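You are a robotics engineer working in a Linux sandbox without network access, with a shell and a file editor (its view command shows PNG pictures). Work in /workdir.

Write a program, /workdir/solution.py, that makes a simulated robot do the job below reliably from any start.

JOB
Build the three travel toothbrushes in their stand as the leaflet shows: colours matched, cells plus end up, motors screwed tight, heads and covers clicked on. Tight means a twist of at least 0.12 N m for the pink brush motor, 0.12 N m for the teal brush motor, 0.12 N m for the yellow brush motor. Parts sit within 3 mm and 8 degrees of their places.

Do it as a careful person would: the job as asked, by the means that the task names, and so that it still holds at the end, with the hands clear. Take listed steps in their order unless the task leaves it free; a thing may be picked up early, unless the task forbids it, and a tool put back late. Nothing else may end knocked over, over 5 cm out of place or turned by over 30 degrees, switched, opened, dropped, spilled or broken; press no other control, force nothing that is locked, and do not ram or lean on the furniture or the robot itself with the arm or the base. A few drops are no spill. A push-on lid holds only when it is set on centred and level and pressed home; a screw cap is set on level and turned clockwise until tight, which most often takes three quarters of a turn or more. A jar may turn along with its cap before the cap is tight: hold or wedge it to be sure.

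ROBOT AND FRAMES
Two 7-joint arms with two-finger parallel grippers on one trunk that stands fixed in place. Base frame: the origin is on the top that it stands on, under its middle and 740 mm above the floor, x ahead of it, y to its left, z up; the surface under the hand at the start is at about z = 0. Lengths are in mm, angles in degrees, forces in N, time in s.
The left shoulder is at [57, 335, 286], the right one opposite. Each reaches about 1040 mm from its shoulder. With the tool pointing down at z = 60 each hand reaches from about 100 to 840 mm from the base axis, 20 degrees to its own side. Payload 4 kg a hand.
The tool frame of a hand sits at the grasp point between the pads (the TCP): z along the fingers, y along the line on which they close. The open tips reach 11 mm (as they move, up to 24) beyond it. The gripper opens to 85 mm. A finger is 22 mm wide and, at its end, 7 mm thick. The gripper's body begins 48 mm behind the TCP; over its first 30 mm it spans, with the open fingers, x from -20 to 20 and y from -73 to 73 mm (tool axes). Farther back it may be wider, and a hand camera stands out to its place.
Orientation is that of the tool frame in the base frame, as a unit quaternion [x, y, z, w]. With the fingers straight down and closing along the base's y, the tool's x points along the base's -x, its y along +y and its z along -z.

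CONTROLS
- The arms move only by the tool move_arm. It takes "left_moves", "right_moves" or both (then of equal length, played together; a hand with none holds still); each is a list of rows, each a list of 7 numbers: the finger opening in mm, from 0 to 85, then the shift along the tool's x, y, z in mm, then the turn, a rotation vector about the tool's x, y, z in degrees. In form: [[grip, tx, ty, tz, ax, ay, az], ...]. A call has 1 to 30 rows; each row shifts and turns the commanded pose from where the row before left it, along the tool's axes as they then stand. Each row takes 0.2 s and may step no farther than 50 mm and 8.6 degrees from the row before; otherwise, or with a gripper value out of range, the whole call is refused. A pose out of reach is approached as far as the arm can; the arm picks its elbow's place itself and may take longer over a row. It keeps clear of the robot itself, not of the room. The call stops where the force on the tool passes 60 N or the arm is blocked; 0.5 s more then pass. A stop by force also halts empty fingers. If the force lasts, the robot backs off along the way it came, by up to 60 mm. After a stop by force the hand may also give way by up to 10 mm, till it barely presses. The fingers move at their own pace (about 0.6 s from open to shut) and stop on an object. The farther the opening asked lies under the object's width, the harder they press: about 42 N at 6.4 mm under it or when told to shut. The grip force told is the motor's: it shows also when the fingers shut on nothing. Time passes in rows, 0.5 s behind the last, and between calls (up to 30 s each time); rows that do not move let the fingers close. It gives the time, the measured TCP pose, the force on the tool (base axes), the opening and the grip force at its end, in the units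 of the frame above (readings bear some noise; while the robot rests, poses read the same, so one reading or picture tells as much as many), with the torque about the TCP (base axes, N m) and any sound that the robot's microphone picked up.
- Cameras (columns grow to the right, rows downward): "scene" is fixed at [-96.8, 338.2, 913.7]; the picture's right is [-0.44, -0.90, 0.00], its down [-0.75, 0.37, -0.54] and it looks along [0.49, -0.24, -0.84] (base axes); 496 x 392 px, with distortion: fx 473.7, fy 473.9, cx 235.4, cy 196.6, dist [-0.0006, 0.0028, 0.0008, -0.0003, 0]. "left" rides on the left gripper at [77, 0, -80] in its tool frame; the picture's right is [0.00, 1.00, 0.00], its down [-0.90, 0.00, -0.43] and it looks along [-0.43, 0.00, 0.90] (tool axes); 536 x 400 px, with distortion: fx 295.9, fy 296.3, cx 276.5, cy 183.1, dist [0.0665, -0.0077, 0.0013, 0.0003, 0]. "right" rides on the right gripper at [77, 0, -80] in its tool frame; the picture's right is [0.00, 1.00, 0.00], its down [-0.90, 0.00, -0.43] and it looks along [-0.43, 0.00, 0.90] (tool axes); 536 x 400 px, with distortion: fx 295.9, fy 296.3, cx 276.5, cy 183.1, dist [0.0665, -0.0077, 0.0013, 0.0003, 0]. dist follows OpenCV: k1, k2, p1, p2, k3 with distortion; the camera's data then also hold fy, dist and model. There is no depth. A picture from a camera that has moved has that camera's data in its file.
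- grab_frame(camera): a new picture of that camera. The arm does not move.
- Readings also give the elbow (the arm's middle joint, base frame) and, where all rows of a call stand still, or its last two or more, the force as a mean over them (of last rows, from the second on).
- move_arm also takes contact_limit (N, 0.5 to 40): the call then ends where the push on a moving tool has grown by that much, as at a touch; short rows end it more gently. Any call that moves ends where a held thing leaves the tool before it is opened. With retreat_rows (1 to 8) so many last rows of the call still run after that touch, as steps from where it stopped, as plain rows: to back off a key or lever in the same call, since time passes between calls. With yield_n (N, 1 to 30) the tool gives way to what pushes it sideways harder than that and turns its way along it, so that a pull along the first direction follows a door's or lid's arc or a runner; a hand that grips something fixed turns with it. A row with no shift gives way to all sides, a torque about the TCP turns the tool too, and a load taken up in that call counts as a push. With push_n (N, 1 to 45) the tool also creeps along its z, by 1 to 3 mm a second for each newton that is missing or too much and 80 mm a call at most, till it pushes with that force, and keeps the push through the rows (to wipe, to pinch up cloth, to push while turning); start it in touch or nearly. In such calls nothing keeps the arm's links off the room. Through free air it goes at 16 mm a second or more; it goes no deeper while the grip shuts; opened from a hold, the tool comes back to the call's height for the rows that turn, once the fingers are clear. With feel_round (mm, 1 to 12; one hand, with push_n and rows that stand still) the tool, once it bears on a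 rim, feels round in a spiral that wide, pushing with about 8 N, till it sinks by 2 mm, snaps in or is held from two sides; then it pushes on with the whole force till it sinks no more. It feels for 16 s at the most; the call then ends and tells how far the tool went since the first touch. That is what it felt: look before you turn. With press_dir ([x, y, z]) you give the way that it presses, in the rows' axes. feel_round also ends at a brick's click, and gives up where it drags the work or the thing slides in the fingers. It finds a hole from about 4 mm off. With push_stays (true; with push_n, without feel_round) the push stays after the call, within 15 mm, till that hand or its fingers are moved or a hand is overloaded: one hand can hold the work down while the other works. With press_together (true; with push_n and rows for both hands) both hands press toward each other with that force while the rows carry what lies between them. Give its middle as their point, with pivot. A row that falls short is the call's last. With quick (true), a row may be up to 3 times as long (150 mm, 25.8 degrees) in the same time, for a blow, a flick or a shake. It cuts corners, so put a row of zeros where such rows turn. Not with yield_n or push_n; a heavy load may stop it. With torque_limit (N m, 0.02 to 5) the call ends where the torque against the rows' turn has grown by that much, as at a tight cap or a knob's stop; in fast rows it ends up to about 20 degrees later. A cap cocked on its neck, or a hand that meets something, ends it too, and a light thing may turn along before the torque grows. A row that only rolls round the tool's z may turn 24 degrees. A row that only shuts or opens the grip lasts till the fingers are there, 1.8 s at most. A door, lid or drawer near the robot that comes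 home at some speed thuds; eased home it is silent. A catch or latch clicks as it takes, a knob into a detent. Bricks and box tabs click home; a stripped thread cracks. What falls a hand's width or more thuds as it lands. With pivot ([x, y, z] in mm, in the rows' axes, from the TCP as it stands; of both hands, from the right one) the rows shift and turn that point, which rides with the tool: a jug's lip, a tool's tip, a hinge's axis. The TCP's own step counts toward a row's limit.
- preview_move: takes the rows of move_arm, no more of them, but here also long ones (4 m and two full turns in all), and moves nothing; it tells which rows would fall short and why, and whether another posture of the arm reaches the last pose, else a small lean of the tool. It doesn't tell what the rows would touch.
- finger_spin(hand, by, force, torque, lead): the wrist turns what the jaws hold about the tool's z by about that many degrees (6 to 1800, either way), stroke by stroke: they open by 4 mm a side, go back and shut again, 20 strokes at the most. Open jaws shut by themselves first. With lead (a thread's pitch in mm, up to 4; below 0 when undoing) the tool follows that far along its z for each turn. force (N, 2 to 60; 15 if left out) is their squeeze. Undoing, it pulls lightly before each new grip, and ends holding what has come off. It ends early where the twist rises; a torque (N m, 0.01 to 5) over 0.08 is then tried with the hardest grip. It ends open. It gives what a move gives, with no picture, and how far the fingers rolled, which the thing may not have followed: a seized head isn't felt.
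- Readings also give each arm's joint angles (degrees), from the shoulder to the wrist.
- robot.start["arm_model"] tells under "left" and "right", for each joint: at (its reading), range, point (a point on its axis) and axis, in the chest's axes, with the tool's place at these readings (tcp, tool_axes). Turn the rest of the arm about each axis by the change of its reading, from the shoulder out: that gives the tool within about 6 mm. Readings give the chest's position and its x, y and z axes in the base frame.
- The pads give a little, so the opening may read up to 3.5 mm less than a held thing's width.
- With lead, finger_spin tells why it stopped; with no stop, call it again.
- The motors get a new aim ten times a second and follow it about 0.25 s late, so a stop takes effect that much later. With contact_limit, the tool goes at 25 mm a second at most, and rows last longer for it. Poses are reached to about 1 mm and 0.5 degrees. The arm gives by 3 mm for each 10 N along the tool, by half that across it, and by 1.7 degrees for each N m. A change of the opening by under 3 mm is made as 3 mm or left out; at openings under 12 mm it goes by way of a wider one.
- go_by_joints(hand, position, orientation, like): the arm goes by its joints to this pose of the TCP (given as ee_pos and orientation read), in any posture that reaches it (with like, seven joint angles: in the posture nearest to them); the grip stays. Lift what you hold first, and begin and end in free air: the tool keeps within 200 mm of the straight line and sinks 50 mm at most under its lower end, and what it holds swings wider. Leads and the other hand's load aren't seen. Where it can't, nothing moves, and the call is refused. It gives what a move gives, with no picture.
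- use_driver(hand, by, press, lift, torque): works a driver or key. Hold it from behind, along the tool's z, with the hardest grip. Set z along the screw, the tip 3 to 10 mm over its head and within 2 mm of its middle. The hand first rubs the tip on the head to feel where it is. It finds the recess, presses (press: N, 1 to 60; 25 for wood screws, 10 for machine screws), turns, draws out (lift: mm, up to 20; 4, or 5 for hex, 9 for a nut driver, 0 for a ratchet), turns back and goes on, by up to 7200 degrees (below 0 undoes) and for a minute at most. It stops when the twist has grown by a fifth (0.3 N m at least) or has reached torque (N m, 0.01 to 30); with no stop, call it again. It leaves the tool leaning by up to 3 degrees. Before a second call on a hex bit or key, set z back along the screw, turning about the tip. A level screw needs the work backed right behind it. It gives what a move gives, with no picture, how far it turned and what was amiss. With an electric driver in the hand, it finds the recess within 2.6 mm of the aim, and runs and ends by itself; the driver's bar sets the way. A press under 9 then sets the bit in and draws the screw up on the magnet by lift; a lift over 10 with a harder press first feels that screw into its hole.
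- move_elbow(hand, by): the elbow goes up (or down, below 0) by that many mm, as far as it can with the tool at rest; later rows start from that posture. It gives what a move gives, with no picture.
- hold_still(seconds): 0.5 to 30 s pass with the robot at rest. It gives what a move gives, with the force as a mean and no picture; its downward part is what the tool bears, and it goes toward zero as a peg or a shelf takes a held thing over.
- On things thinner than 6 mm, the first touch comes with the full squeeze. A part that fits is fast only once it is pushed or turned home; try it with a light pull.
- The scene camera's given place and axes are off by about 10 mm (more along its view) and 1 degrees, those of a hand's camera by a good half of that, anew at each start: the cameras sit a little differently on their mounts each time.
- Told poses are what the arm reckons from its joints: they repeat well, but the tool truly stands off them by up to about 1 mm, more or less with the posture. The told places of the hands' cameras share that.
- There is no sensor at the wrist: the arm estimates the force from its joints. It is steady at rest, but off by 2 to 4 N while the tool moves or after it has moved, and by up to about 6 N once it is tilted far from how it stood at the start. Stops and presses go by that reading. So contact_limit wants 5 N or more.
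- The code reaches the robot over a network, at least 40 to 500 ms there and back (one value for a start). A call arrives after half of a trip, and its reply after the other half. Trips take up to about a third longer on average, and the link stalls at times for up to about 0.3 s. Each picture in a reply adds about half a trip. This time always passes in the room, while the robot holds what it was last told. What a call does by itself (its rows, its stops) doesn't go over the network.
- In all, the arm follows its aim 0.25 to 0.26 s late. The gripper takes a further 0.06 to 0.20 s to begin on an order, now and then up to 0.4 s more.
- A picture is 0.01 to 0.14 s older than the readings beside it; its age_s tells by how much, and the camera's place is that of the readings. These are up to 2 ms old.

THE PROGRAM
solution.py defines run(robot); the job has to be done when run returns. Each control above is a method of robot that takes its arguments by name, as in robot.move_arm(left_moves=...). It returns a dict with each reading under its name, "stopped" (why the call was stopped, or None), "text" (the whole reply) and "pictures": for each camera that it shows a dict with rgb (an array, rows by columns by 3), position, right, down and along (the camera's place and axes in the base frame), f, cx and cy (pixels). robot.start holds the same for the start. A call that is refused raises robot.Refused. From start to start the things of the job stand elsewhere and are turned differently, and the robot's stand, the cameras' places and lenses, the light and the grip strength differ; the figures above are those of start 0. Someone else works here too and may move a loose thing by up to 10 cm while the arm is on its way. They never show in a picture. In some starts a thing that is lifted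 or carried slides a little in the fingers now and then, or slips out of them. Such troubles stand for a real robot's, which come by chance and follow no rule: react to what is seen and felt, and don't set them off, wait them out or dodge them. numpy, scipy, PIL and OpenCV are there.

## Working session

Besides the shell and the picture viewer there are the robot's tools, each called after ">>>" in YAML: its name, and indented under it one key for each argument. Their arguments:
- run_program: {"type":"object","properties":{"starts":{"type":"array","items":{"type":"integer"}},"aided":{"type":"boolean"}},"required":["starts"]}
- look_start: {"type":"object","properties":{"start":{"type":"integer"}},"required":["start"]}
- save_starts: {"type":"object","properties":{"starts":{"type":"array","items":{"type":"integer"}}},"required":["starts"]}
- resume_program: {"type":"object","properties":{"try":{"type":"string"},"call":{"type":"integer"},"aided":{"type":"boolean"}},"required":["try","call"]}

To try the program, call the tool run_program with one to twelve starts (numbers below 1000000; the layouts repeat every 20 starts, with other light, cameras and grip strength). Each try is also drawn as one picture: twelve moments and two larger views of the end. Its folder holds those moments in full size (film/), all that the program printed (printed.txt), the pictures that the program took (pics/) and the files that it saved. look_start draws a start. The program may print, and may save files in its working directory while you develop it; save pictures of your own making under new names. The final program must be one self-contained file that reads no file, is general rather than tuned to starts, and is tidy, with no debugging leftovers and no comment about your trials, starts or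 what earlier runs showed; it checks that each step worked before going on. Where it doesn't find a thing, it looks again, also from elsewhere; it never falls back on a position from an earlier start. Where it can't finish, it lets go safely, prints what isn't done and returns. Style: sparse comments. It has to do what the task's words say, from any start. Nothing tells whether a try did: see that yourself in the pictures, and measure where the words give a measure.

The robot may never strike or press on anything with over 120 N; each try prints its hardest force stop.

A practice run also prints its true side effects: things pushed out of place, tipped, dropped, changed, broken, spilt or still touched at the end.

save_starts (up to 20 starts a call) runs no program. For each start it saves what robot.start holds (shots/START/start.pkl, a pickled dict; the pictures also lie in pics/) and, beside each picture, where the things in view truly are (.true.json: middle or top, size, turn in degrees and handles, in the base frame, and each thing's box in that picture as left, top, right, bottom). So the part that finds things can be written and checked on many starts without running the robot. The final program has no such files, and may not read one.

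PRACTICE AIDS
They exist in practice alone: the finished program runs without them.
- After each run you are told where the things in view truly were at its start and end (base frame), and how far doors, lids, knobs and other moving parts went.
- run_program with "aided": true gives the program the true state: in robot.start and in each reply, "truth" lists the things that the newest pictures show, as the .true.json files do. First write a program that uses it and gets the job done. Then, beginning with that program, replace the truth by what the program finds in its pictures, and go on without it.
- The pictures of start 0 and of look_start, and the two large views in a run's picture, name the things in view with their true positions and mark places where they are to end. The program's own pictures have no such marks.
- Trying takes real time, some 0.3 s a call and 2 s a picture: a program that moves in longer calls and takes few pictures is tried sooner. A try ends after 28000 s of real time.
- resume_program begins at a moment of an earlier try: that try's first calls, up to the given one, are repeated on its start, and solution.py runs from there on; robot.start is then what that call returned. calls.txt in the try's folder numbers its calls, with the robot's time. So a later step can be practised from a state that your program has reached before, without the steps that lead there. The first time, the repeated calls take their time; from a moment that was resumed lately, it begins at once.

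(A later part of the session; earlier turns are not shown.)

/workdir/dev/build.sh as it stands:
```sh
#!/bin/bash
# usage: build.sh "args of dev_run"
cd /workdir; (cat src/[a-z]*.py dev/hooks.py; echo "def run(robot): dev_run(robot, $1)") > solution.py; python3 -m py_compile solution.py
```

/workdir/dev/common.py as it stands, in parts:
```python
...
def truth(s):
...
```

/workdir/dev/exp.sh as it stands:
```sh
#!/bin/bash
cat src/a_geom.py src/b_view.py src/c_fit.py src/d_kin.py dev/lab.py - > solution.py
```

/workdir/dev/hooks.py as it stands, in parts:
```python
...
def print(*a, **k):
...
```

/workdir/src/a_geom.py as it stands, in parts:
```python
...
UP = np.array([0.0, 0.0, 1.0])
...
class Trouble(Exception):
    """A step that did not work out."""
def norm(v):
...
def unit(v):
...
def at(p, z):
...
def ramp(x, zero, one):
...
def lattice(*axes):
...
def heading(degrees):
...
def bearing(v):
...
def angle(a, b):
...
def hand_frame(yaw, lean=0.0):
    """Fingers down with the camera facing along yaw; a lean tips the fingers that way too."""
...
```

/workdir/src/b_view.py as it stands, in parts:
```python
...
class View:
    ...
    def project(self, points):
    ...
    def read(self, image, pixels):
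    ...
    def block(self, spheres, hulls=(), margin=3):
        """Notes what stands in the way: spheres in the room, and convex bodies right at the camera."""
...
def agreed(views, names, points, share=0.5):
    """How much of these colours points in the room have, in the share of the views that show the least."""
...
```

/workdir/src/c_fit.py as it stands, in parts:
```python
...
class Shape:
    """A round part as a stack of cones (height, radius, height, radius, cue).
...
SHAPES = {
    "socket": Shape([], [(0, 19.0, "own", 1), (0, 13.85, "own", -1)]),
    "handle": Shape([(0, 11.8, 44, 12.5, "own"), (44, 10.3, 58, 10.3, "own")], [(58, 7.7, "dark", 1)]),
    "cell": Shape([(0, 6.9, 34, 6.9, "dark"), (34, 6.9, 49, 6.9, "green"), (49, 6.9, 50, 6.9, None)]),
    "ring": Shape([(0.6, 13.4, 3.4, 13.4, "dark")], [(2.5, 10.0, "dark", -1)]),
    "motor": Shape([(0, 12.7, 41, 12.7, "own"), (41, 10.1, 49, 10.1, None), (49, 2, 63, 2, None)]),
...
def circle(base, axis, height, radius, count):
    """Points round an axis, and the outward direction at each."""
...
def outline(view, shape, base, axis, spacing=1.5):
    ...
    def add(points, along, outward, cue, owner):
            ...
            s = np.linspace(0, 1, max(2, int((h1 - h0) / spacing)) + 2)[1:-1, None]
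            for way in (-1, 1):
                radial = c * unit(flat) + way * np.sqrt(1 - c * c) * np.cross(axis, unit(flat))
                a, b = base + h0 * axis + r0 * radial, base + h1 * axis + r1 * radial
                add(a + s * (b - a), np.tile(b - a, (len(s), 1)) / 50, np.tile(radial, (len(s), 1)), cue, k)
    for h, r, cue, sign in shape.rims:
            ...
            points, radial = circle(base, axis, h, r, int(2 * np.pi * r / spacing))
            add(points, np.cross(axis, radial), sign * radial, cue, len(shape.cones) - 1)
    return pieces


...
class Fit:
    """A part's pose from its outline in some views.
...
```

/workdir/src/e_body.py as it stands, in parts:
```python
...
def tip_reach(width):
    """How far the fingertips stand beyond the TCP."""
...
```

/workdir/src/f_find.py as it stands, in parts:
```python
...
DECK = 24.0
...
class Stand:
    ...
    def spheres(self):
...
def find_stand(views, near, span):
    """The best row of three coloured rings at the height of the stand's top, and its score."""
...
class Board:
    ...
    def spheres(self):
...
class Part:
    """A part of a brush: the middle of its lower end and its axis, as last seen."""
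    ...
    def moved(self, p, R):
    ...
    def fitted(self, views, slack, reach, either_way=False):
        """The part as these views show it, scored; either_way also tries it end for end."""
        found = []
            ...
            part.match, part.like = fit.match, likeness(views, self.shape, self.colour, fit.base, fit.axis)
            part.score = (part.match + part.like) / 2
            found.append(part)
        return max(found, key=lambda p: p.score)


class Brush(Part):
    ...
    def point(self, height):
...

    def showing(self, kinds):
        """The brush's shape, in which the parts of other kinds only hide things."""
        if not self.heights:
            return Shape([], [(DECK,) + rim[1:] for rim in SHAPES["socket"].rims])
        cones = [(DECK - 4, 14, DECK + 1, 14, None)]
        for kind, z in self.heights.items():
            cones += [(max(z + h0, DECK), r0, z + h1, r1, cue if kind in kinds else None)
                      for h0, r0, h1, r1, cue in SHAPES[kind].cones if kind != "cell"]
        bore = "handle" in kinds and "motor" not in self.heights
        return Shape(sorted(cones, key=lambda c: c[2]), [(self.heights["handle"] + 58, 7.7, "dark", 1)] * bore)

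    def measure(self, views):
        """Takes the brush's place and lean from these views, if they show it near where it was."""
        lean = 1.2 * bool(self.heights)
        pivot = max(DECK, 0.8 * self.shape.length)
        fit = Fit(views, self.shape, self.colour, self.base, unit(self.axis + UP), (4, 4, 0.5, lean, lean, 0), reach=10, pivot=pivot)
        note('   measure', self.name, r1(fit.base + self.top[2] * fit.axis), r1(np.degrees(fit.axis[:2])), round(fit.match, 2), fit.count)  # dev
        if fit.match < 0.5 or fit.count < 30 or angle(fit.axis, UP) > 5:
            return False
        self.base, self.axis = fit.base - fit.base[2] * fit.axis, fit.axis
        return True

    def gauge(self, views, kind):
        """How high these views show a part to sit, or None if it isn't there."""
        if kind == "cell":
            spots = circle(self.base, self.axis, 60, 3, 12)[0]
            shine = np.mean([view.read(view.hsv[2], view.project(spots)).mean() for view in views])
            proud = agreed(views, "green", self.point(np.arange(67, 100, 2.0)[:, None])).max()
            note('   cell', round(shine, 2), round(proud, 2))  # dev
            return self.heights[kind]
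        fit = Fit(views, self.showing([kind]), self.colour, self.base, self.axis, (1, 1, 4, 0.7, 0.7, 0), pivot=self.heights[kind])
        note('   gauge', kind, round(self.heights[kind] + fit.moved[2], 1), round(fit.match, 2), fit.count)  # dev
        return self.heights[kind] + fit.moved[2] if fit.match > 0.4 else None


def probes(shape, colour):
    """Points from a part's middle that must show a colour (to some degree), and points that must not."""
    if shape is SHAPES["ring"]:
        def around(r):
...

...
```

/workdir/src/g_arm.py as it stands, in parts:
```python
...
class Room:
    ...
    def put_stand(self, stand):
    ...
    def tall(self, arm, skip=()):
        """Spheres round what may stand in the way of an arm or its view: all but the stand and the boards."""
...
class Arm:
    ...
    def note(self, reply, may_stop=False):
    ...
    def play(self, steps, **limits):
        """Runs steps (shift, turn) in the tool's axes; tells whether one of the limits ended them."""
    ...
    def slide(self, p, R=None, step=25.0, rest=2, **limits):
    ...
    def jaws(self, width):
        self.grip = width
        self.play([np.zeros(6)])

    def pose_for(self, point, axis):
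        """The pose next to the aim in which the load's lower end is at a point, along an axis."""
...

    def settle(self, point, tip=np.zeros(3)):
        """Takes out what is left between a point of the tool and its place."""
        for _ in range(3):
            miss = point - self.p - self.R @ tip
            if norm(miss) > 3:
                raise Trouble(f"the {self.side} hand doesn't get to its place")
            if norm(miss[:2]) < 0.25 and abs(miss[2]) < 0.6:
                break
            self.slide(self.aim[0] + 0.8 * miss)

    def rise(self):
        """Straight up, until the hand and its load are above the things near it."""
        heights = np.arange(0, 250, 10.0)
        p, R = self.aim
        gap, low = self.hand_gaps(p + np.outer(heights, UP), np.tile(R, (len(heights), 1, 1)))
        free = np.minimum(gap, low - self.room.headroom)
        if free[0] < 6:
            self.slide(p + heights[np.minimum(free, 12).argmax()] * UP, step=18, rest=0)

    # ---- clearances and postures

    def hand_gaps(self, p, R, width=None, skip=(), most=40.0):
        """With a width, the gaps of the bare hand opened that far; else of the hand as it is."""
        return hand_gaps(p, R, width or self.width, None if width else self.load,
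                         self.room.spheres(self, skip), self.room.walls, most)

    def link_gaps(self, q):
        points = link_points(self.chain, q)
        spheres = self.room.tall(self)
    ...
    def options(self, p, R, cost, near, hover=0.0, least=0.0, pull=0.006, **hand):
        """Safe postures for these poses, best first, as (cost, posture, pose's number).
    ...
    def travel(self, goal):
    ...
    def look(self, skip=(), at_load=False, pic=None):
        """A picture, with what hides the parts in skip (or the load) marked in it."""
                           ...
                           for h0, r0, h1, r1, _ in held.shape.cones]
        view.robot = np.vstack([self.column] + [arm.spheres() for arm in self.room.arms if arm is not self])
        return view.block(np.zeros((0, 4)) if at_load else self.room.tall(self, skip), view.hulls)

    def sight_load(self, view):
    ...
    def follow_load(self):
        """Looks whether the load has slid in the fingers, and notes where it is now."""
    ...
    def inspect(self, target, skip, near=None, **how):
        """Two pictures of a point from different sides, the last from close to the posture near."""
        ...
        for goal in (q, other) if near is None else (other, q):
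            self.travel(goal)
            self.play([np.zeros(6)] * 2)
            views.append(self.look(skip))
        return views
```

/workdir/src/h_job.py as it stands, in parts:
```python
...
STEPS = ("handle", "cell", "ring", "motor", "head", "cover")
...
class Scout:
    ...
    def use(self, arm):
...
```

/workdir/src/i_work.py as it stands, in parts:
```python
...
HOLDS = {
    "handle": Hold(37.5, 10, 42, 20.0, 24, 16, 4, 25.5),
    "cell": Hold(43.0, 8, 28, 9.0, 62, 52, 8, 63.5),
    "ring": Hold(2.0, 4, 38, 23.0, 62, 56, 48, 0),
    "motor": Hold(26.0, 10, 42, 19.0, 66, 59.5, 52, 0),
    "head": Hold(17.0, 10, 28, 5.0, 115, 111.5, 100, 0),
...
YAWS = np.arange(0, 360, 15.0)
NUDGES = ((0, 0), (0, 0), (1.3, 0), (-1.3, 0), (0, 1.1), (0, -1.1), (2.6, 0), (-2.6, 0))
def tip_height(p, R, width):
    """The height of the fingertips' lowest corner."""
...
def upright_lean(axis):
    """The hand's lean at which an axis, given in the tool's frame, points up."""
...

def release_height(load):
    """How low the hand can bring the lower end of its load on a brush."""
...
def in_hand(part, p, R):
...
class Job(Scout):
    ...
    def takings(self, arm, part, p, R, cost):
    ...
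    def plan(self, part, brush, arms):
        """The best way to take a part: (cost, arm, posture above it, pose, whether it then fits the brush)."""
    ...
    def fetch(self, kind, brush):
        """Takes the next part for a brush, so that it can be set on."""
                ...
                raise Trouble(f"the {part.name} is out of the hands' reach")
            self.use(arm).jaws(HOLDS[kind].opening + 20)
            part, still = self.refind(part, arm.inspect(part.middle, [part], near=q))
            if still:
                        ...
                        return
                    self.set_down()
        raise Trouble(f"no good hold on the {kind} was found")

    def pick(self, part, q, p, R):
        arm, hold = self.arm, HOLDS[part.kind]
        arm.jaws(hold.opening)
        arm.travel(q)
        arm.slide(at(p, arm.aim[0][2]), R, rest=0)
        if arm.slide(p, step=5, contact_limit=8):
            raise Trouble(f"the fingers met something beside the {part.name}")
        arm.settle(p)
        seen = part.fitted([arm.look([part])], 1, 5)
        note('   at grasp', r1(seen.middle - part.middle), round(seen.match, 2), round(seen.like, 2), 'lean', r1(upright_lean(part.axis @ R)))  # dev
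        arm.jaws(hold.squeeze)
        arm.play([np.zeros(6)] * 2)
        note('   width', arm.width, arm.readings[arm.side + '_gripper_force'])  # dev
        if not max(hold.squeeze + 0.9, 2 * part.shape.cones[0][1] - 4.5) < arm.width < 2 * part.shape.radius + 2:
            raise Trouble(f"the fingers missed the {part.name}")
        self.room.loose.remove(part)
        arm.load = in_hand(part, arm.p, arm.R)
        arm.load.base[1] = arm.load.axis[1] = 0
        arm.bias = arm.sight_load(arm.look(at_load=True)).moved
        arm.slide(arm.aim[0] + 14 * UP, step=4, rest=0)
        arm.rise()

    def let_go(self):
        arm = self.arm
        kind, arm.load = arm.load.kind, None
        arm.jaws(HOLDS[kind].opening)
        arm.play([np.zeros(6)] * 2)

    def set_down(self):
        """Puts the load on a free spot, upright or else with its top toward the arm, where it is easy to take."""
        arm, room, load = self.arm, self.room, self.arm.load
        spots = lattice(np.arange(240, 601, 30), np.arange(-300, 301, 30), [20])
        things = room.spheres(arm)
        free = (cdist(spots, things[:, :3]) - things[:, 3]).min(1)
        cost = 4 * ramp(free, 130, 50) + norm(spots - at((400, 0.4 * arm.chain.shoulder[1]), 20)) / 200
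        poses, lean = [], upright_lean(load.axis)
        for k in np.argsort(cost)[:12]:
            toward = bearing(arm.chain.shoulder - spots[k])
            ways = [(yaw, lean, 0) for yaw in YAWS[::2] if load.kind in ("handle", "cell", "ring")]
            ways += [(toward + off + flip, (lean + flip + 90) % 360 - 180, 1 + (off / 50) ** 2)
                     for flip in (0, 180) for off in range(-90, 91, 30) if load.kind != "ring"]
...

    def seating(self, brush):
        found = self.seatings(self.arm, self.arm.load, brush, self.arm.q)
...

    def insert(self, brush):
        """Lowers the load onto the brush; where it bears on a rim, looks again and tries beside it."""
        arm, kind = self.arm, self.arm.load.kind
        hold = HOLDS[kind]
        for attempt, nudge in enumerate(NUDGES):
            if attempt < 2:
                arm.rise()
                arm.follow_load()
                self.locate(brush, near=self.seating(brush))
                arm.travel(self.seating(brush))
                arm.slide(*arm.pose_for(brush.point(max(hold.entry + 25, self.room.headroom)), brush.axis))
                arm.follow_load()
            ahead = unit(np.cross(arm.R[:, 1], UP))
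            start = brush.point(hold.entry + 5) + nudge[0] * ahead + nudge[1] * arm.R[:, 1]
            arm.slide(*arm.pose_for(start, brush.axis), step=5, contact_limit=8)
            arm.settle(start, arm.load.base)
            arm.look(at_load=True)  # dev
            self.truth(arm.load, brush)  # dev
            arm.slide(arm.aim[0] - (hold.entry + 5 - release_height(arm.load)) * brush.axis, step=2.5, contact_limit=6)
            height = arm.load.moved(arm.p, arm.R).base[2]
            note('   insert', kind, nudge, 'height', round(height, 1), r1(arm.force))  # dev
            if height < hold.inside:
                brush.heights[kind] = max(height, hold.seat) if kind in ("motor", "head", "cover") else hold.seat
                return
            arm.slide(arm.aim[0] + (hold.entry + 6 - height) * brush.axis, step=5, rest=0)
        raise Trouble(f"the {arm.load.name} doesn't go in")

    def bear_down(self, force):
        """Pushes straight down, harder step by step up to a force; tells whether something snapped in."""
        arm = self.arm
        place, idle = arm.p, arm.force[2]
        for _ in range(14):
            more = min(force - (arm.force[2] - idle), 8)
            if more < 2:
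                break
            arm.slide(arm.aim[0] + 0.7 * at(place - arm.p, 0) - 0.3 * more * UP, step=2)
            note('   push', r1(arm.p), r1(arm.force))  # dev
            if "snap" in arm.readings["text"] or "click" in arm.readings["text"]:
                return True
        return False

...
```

View /workdir/view/a.png

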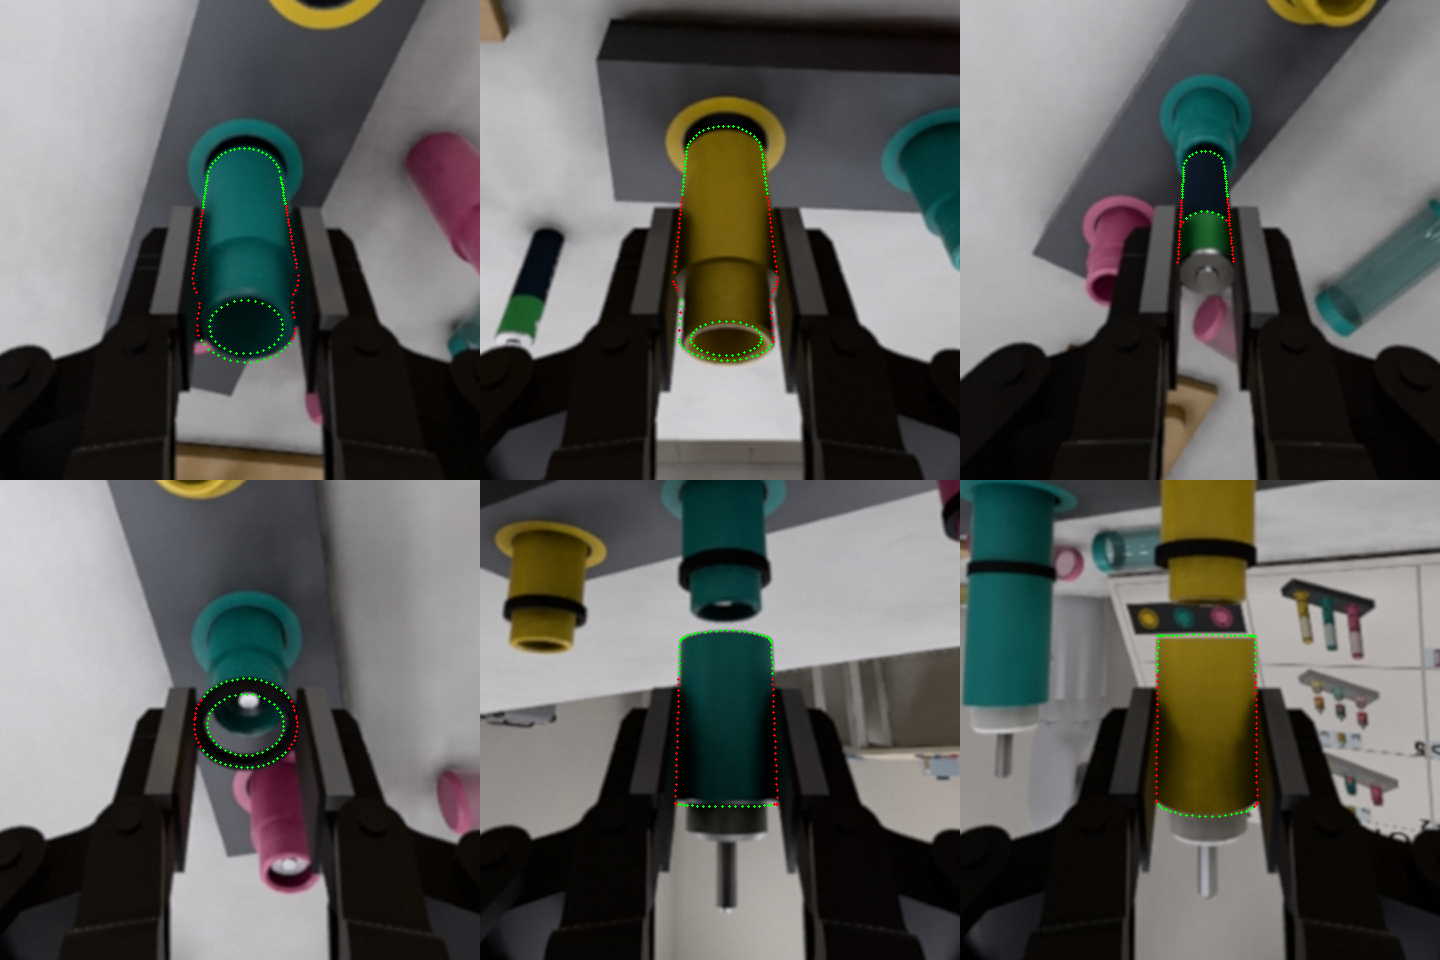

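```bash
cd /workdir; cat > dev/ed.py <<'E'
def sub(f,a,b):
    f='/workdir/src/'+f; s=open(f).read(); assert s.count(a)==1,(f,s.count(a),a); open(f,'w').write(s.replace(a,b))
def between(f,a,b,new):
    f='/workdir/src/'+f; s=open(f).read(); assert s.count(a)==1,(f,a); i=s.index(a); j=s.index(b,i+len(a)) if b else len(s); open(f,'w').write(s[:i]+new+s[j:])
E
python3 - <<'E'
exec(open('/workdir/dev/ed.py').read())
sub('c_fit.py',"add(points, np.cross(axis, radial), sign * radial, cue, len(shape.cones) - 1)",
 "owner = max((k for k, c in enumerate(shape.cones) if c[0] <= h <= c[2] and r < c[1]), default=None)\n            add(points, np.cross(axis, radial), sign * radial, cue, owner)")
between('f_find.py','    def showing(self','def probes','''    def showing(self, kinds):
        """The brush's shape, in which the parts of other kinds only hide things."""
        cones = [(DECK - 4, 14, DECK + 1, 14, None)] * bool(self.heights)
        for kind, z in self.heights.items():
            cones += [(max(z + h0, DECK), r0, z + h1, r1, cue if kind in kinds else None)
                      for h0, r0, h1, r1, cue in SHAPES[kind].cones if kind != "cell"]
        if not kinds:
            return Shape(cones, [(DECK,) + rim[1:] for rim in SHAPES["socket"].rims])
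        bore = "handle" in kinds and "motor" not in self.heights
        return Shape(cones, [(self.heights["handle"] + 58, 7.7, "dark", 1)] * bore)

    def measure(self, views, doubt=None):
        """Takes the brush's place and lean from these views, leaving one kind of part out of account."""
        shape = self.showing([kind for kind in self.heights if kind != doubt])
        lean = 1.2 * bool(shape.middle)
        fit = Fit(views, shape, self.colour, self.base, unit(self.axis + UP), (4, 4, 0.5, lean, lean, 0),
                  reach=10, pivot=max(DECK, 1.6 * shape.middle))
        note('   measure', self.name, r1(fit.base + self.top[2] * fit.axis), r1(np.degrees(fit.axis[:2])), round(fit.match, 2), fit.count)  # dev
        if fit.match < 0.45 or fit.count < 30 or angle(fit.axis, UP) > 5:
            return False
        self.base, self.axis = fit.base - fit.base[2] * fit.axis, fit.axis
        return True

    def gauge(self, views, kind):
        """How high these views show a part to sit, or None if it isn't there."""
        if kind == "cell":
            spots = circle(self.base, self.axis, 60, 3, 12)[0]
            shine = np.mean([view.read(view.hsv[2], view.project(spots)).mean() for view in views])
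            proud = agreed(views, "green", self.point(np.arange(67, 100, 2.0)[:, None])).max()
            note('   cell', round(shine, 2), round(proud, 2))  # dev
            return self.heights[kind]
        z = self.heights[kind]
        fit = Fit(views, self.showing([kind]), self.colour, self.base, self.axis, (1.5, 1.5, 4, 1.2, 1.2, 0), pivot=z)
        note('   gauge', kind, round(z + fit.moved[2], 1), round(fit.match, 2), fit.count)  # dev
        return z + fit.moved[2] if fit.match > 0.4 else None


''')
sub('f_find.py',"            part.score = (part.match + part.like) / 2\n","            part.score = (part.match + part.like) / 2 - 0.08 * (part.axis[2] < -0.7)\n")
between('g_arm.py','    def settle(self','    def rise(self','''    def settle(self, point, tip=np.zeros(3)):
        """Takes out what is left between a point of the tool and its place."""
        for _ in range(3):
            miss = point - self.p - self.R @ tip
            if norm(miss) > 6:
                raise Trouble(f"the {self.side} hand doesn't get to its place")
            if norm(miss[:2]) < 0.3 and abs(miss[2]) < 0.8:
                break
            self.slide(self.aim[0] + 0.85 * miss, rest=1)

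    def feel(self, p, step=5.0, limit=7):
        """Goes straight to a point; tells whether something held it up. A short push tells a touch from noise."""
        while self.slide(p, step=step, rest=1, contact_limit=limit):
            here, left = self.p, p - self.aim[0]
            if norm(left) < 1.5:
                break
            push = min(3.0, norm(left))
            self.slide(self.aim[0] + push * unit(left), step=2)
            note('   felt', r1(here), r1(self.p - here), r1(self.force))  # dev
            if (self.p - here) @ unit(left) < 0.6 * push:
                return True
        return False

    def ease(self):
        """Takes the push off what the hand bears on."""
        self.slide(at(self.aim[0], self.p[2] + 0.5), step=3, rest=1)

''')
sub('g_arm.py','''        self.grip = width
        self.play([np.zeros(6)])
''','''        if width != self.grip:
            self.grip = width
            self.play([np.zeros(6)] * 2)
''')
sub('g_arm.py','''        view.robot = np.vstack(''','''        if at_load:
            return view
        view.robot = np.vstack(''')
sub('g_arm.py',"view.block(np.zeros((0, 4)) if at_load else self.room.tall(self, skip), view.hulls)","view.block(self.room.tall(self, skip), view.hulls)")
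sub('g_arm.py','''            self.travel(goal)
            self.play([np.zeros(6)] * 2)
''','''            self.travel(goal)
            before = self.p, self.R  # dev
            self.play([np.zeros(6)])
            note('   rest', r1(norm(self.p - before[0]), 2), r1(Rotation.from_matrix(self.R.T @ before[1]).magnitude() * 57.3, 2))  # dev
''')
f='i_work.py'
sub(f,"            self.use(arm).jaws(HOLDS[kind].opening + 20)\n","            self.use(arm).jaws(HOLDS[kind].opening)\n")
sub(f,"                    self.set_down()\n        raise","                    self.set_down(brush)\n        raise")
between(f,'    def pick(self','    def seating(self','''    def pick(self, part, q, p, R):
        arm, hold = self.arm, HOLDS[part.kind]
        arm.travel(q)
        arm.slide(at(p, p[2] + max(part.spheres()[:, 2].max() + 25 - tip_height(p, R, hold.opening), 20)), R, rest=0)
        if arm.feel(p, limit=8):
            raise Trouble(f"the fingers met something beside the {part.name}")
        arm.settle(p)
        seen = part.fitted([arm.look([part])], 1, 5)
        note('   at grasp', r1(seen.middle - part.middle), round(seen.match, 2), round(seen.like, 2), 'lean', r1(upright_lean(part.axis @ R)))  # dev
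        if seen.score < 0.3:
            raise Trouble(f"the {part.name} isn't between the fingers")
        arm.jaws(hold.squeeze)
        note('   width', arm.width, arm.readings[arm.side + '_gripper_force'])  # dev
        if not max(hold.squeeze + 0.9, 2 * part.shape.cones[0][1] - 4.5) < arm.width < 2 * part.shape.radius + 2:
            raise Trouble(f"the fingers missed the {part.name}")
        self.room.loose.remove(part)
        arm.load = in_hand(part, arm.p, arm.R)
        arm.load.base[1] = arm.load.axis[1] = 0
        arm.bias = arm.sight_load(arm.look(at_load=True)).moved
        arm.slide(arm.aim[0] + 14 * UP, step=4, rest=0)
        arm.rise()

    def let_go(self):
        arm = self.arm
        kind, arm.load = arm.load.kind, None
        arm.jaws(HOLDS[kind].opening)
        arm.rise()

    def set_down(self, brush):
        """Puts the load on a free spot, so that it can be taken the right way from there."""
        arm, room, load = self.arm, self.room, self.arm.load
        spots = lattice(np.arange(240, 601, 40), np.arange(-280, 281, 40), [20])
        things = room.spheres(arm)
        free = (cdist(spots, things[:, :3]) - things[:, 3]).min(1)
        spots = spots[np.argsort(4 * ramp(free, 130, 50) + norm(spots - at((430, 0.3 * arm.chain.shoulder[1]), 20)) / 200)]
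        axes = [UP] * (load.kind in STEPS[:3]) + list(heading(YAWS[::2])) * (load.kind != "ring")
        choices = []
        for spot in spots[:12]:
            for axis in axes:
                rest = load.shape.middle if axis is UP else load.shape.radius
                part = Part(load.kind, load.colour, at(spot, rest + 0.3) - load.shape.middle * axis, axis)
                p, R = holdings(load, part)
                p[:, 2] += np.maximum(1 - tip_height(p, R, arm.grip), 0)
                for cost, q, k in self.takings(arm, part, p, R, 10 * (R[:, 2, 2] > -0.45))[:1]:
                    choices.append((cost + min(self.plan(part, brush, [arm])[0], 50), q, p[k], R[k]))
            if any(choice[0] < 10 for choice in choices):
                break
        if not choices:
            raise Trouble(f"there is no place to put the {load.name} down")
        _, q, p, R = min(choices, key=lambda choice: choice[0])
        note('   set down', round(_, 1), r1(p))  # dev
        arm.travel(q)
        arm.slide(p + 35 * UP, R, rest=0)
        arm.feel(p)
        room.loose.append(load.moved(arm.p, arm.R))
        self.let_go()

    def locate(self, brush, doubt=None, **how):
        """Measures where a brush stands, also if the stand has been moved; gives the views."""
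        room = self.room
        for _ in range(3):
            views = self.arm.inspect(brush.top, [brush], **how)
            if brush.measure(views, doubt):
                return views
            for view in views:
                view.block(room.fixtures, view.hulls)
            score, stand = find_stand(views, room.stand.middle, 130)
            if score > 0.25:
                room.put_stand(stand)
        raise Trouble(f"the {brush.name} isn't to be seen")

    def examine(self, kind, brush):
        """Looks whether a part is on a brush, and notes how high it sits."""
        brush.heights.setdefault(kind, HOLDS[kind].seat)
        height = brush.gauge(self.locate(brush, doubt=kind), kind)
        if height is None:
            del brush.heights[kind]
        else:
            brush.heights[kind] = max(height, HOLDS[kind].seat)
        return height is not None

''')
sub(f,'''def release_height(load):''','''def holdings(load, part):
    """Poses in which a hand's load takes the place of a part."""
    lean = upright_lean(load.axis)
    if part.lying:
        R = np.array([hand_frame(bearing(way * part.axis), lean - 90 * way) for way in (1, -1)])
    else:
        R = np.array([hand_frame(yaw, lean) for yaw in YAWS])
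    return part.base - R @ load.base, R


def release_height(load):''')
between(f,'    def insert(self',None,'''    def insert(self, brush):
        """Lowers the load onto the brush; where it bears on a rim, looks again and tries beside it."""
        arm, kind = self.arm, self.arm.load.kind
        hold = HOLDS[kind]
        for attempt, nudge in enumerate(NUDGES):
            if attempt < 2:
                arm.rise()
                self.locate(brush, near=self.seating(brush))
                arm.travel(self.seating(brush))
                arm.slide(*arm.pose_for(brush.point(hold.entry + 22), brush.axis), rest=1)
                arm.follow_load()
            ahead = unit(np.cross(arm.R[:, 1], UP))
            start = brush.point(hold.entry + 5) + nudge[0] * ahead + nudge[1] * arm.R[:, 1]
            arm.slide(*arm.pose_for(start, brush.axis), step=6, rest=1)
            arm.settle(start, arm.load.base)
            arm.look(at_load=True)  # dev
            self.truth(arm.load, brush)  # dev
            arm.feel(arm.aim[0] - (hold.entry + 5 - release_height(arm.load)) * brush.axis, step=2.5)
            height = arm.load.moved(arm.p, arm.R).base[2]
            note('   insert', kind, nudge, 'height', round(height, 1), r1(arm.force))  # dev
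            if height < hold.inside:
                brush.heights[kind] = hold.seat
                return
            arm.slide(arm.aim[0] + (hold.entry + 8 - height) * brush.axis, step=5, rest=0)
        raise Trouble(f"the {arm.load.name} doesn't go in")

    def bear_down(self, force, step=4.0):
        """Pushes straight down, harder step by step up to a force; tells whether something snapped in."""
        arm = self.arm
        place = arm.p
        for _ in range(12):
            if "snap" in arm.readings["text"] or arm.force[2] > force - 2:
                break
            arm.slide(arm.aim[0] + 0.7 * at(place - arm.p, 0) - min(0.4 * (force - arm.force[2]), step) * UP, step=2.5)
            note('   push', r1(arm.p), r1(arm.force))  # dev
        return "snap" in arm.readings["text"]

    def above(self, brush, height, width, cost=lambda option: option[0]):
        """Brings the upright hand over a brush; gives the pose in which the fingertips are at a height on it."""
        arm = self.arm
        R = np.array([hand_frame(yaw) for yaw in YAWS])
        p = brush.point(height + tip_reach(width))
        found = arm.options(np.tile(p, (len(R), 1)), R, np.zeros(len(R)), arm.q, hover=brush.top[2] + 20 - height,
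                            width=max(width, 1), skip=[brush])
        if not found:
            raise Trouble(f"the hand can't get over the {brush.name}")
        _, q, k = min(found, key=cost)
        arm.jaws(width)
        arm.travel(q)
        return p, R[k]

    def press(self, brush):
        """Pushes the brush's top part home with the shut fingertips."""
        arm = self.arm
        p, R = self.above(brush, brush.top[2] + 5, 0.0)
        arm.slide(p, R, step=10, rest=1)
        arm.settle(p)
        snapped = arm.slide(arm.aim[0] - 14 * UP, step=2.5, contact_limit=7) and self.bear_down(48)
        arm.ease()
        arm.rise()
        return snapped

    def screw(self, brush):
        """Turns the motor in until it sinks no more. Pressed down, the handle slips in its socket only well past tight."""
        arm, hold = self.arm, HOLDS["motor"]
        p, R = self.above(brush, hold.seat + 20, hold.opening, lambda option: option[0] + abs(option[1][6] + 110) / 15)
        arm.slide(at(p, arm.aim[0][2]), R, rest=0)
        if arm.feel(p, limit=8):
            raise Trouble("the fingers met something beside the motor")
        for _ in range(9):
            arm.settle(p)
            arm.jaws(hold.squeeze)
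            if not 22 < arm.width < 28:
                raise Trouble("the fingers missed the motor")
            self.bear_down(19, step=8)
            height = arm.p[2]
            q = arm.q  # dev
            arm.play([np.r_[0, 0, 0.1, 0, 0, 18]] * 12 + [np.zeros(6)])
            note('   stroke', 'J7', q[6], arm.q[6], 'sunk', r1(height - arm.p[2], 2), r1(arm.force), r1(arm.moment, 2))  # dev
            tight = height - arm.p[2] < 0.55
            arm.ease()
            arm.jaws(hold.opening)
            arm.look([brush]); self.truth(None, brush); note('   aim off', r1(arm.aim[0] - arm.p), r1(Rotation.from_matrix(arm.R.T @ arm.aim[1]).as_rotvec(degrees=True)))  # dev
            if tight:
                break
            arm.play([np.r_[0, 0, 0, 0, 0, -18]] * 12)
            arm.aim = arm.p, arm.R
        arm.rise()
        return tight

    def fit_on(self, kind, brush, again):
        """One part onto one brush, made fast and checked."""
        hold, fast = HOLDS[kind], kind in STEPS[:3]
        if not (again and self.examine(kind, brush)):
            self.fetch(kind, brush)
            self.insert(brush)
            if kind == "head":
                fast = self.bear_down(48)
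            self.arm.ease()
            self.let_go()
            self.examine(kind, brush)
        for attempt in range(4):
            if kind not in brush.heights:
                raise Trouble("it isn't on the brush")
            if brush.heights[kind] < hold.seat + 1.8 and (fast or attempt > 1 and kind != "motor"):
                brush.heights[kind] = hold.seat
                return
            fast = self.screw(brush) if kind == "motor" else self.press(brush) or fast
            brush.heights[kind] = hold.seat
            self.examine(kind, brush)
        raise Trouble("it doesn't go home")

    def recover(self, brush):
        arm = self.arm
        arm.ease()
        if arm.load is None:
            arm.jaws(min(max(arm.grip, arm.width + 10 * (arm.width > arm.grip + 1)), 85))
        arm.rise()
        if arm.load is not None:
            self.set_down(brush)

    def build(self, kind, brush):
        for attempt in range(6):
            try:
                if attempt:
                    self.recover(brush)
                return self.fit_on(kind, brush, again=attempt > 0)
            except Trouble as trouble:
                print(f"{brush.name}, {kind}: {trouble}")
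        raise Trouble(f"the {kind} of the {brush.name} isn't in place")
''')
E
grep -n "checkpoint" runs/022_start0/log.txt | tail -3; dev/build.sh "'/workdir/runs/022_start0/state_825.pkl'"; cp runs/022_start0/state_825.pkl /tmp/; cat > dev/lg.sh <<'E'
#!/bin/bash
# lg.sh run start [grep -v pattern]
cut -c1-${W:-190} /workdir/runs/$1_start$2*/log.txt | grep -v -E "${3:-XXXX}"
E
chmod +x dev/lg.sh
```

```text
172:[1138|58|681] checkpoint 681
205:[1401|62|825] checkpoint 825
409:    job.build(kind, brush); job.checkpoint()
```

```bash
cd /workdir; dev/build.sh ""
```

```text
(no output)
```

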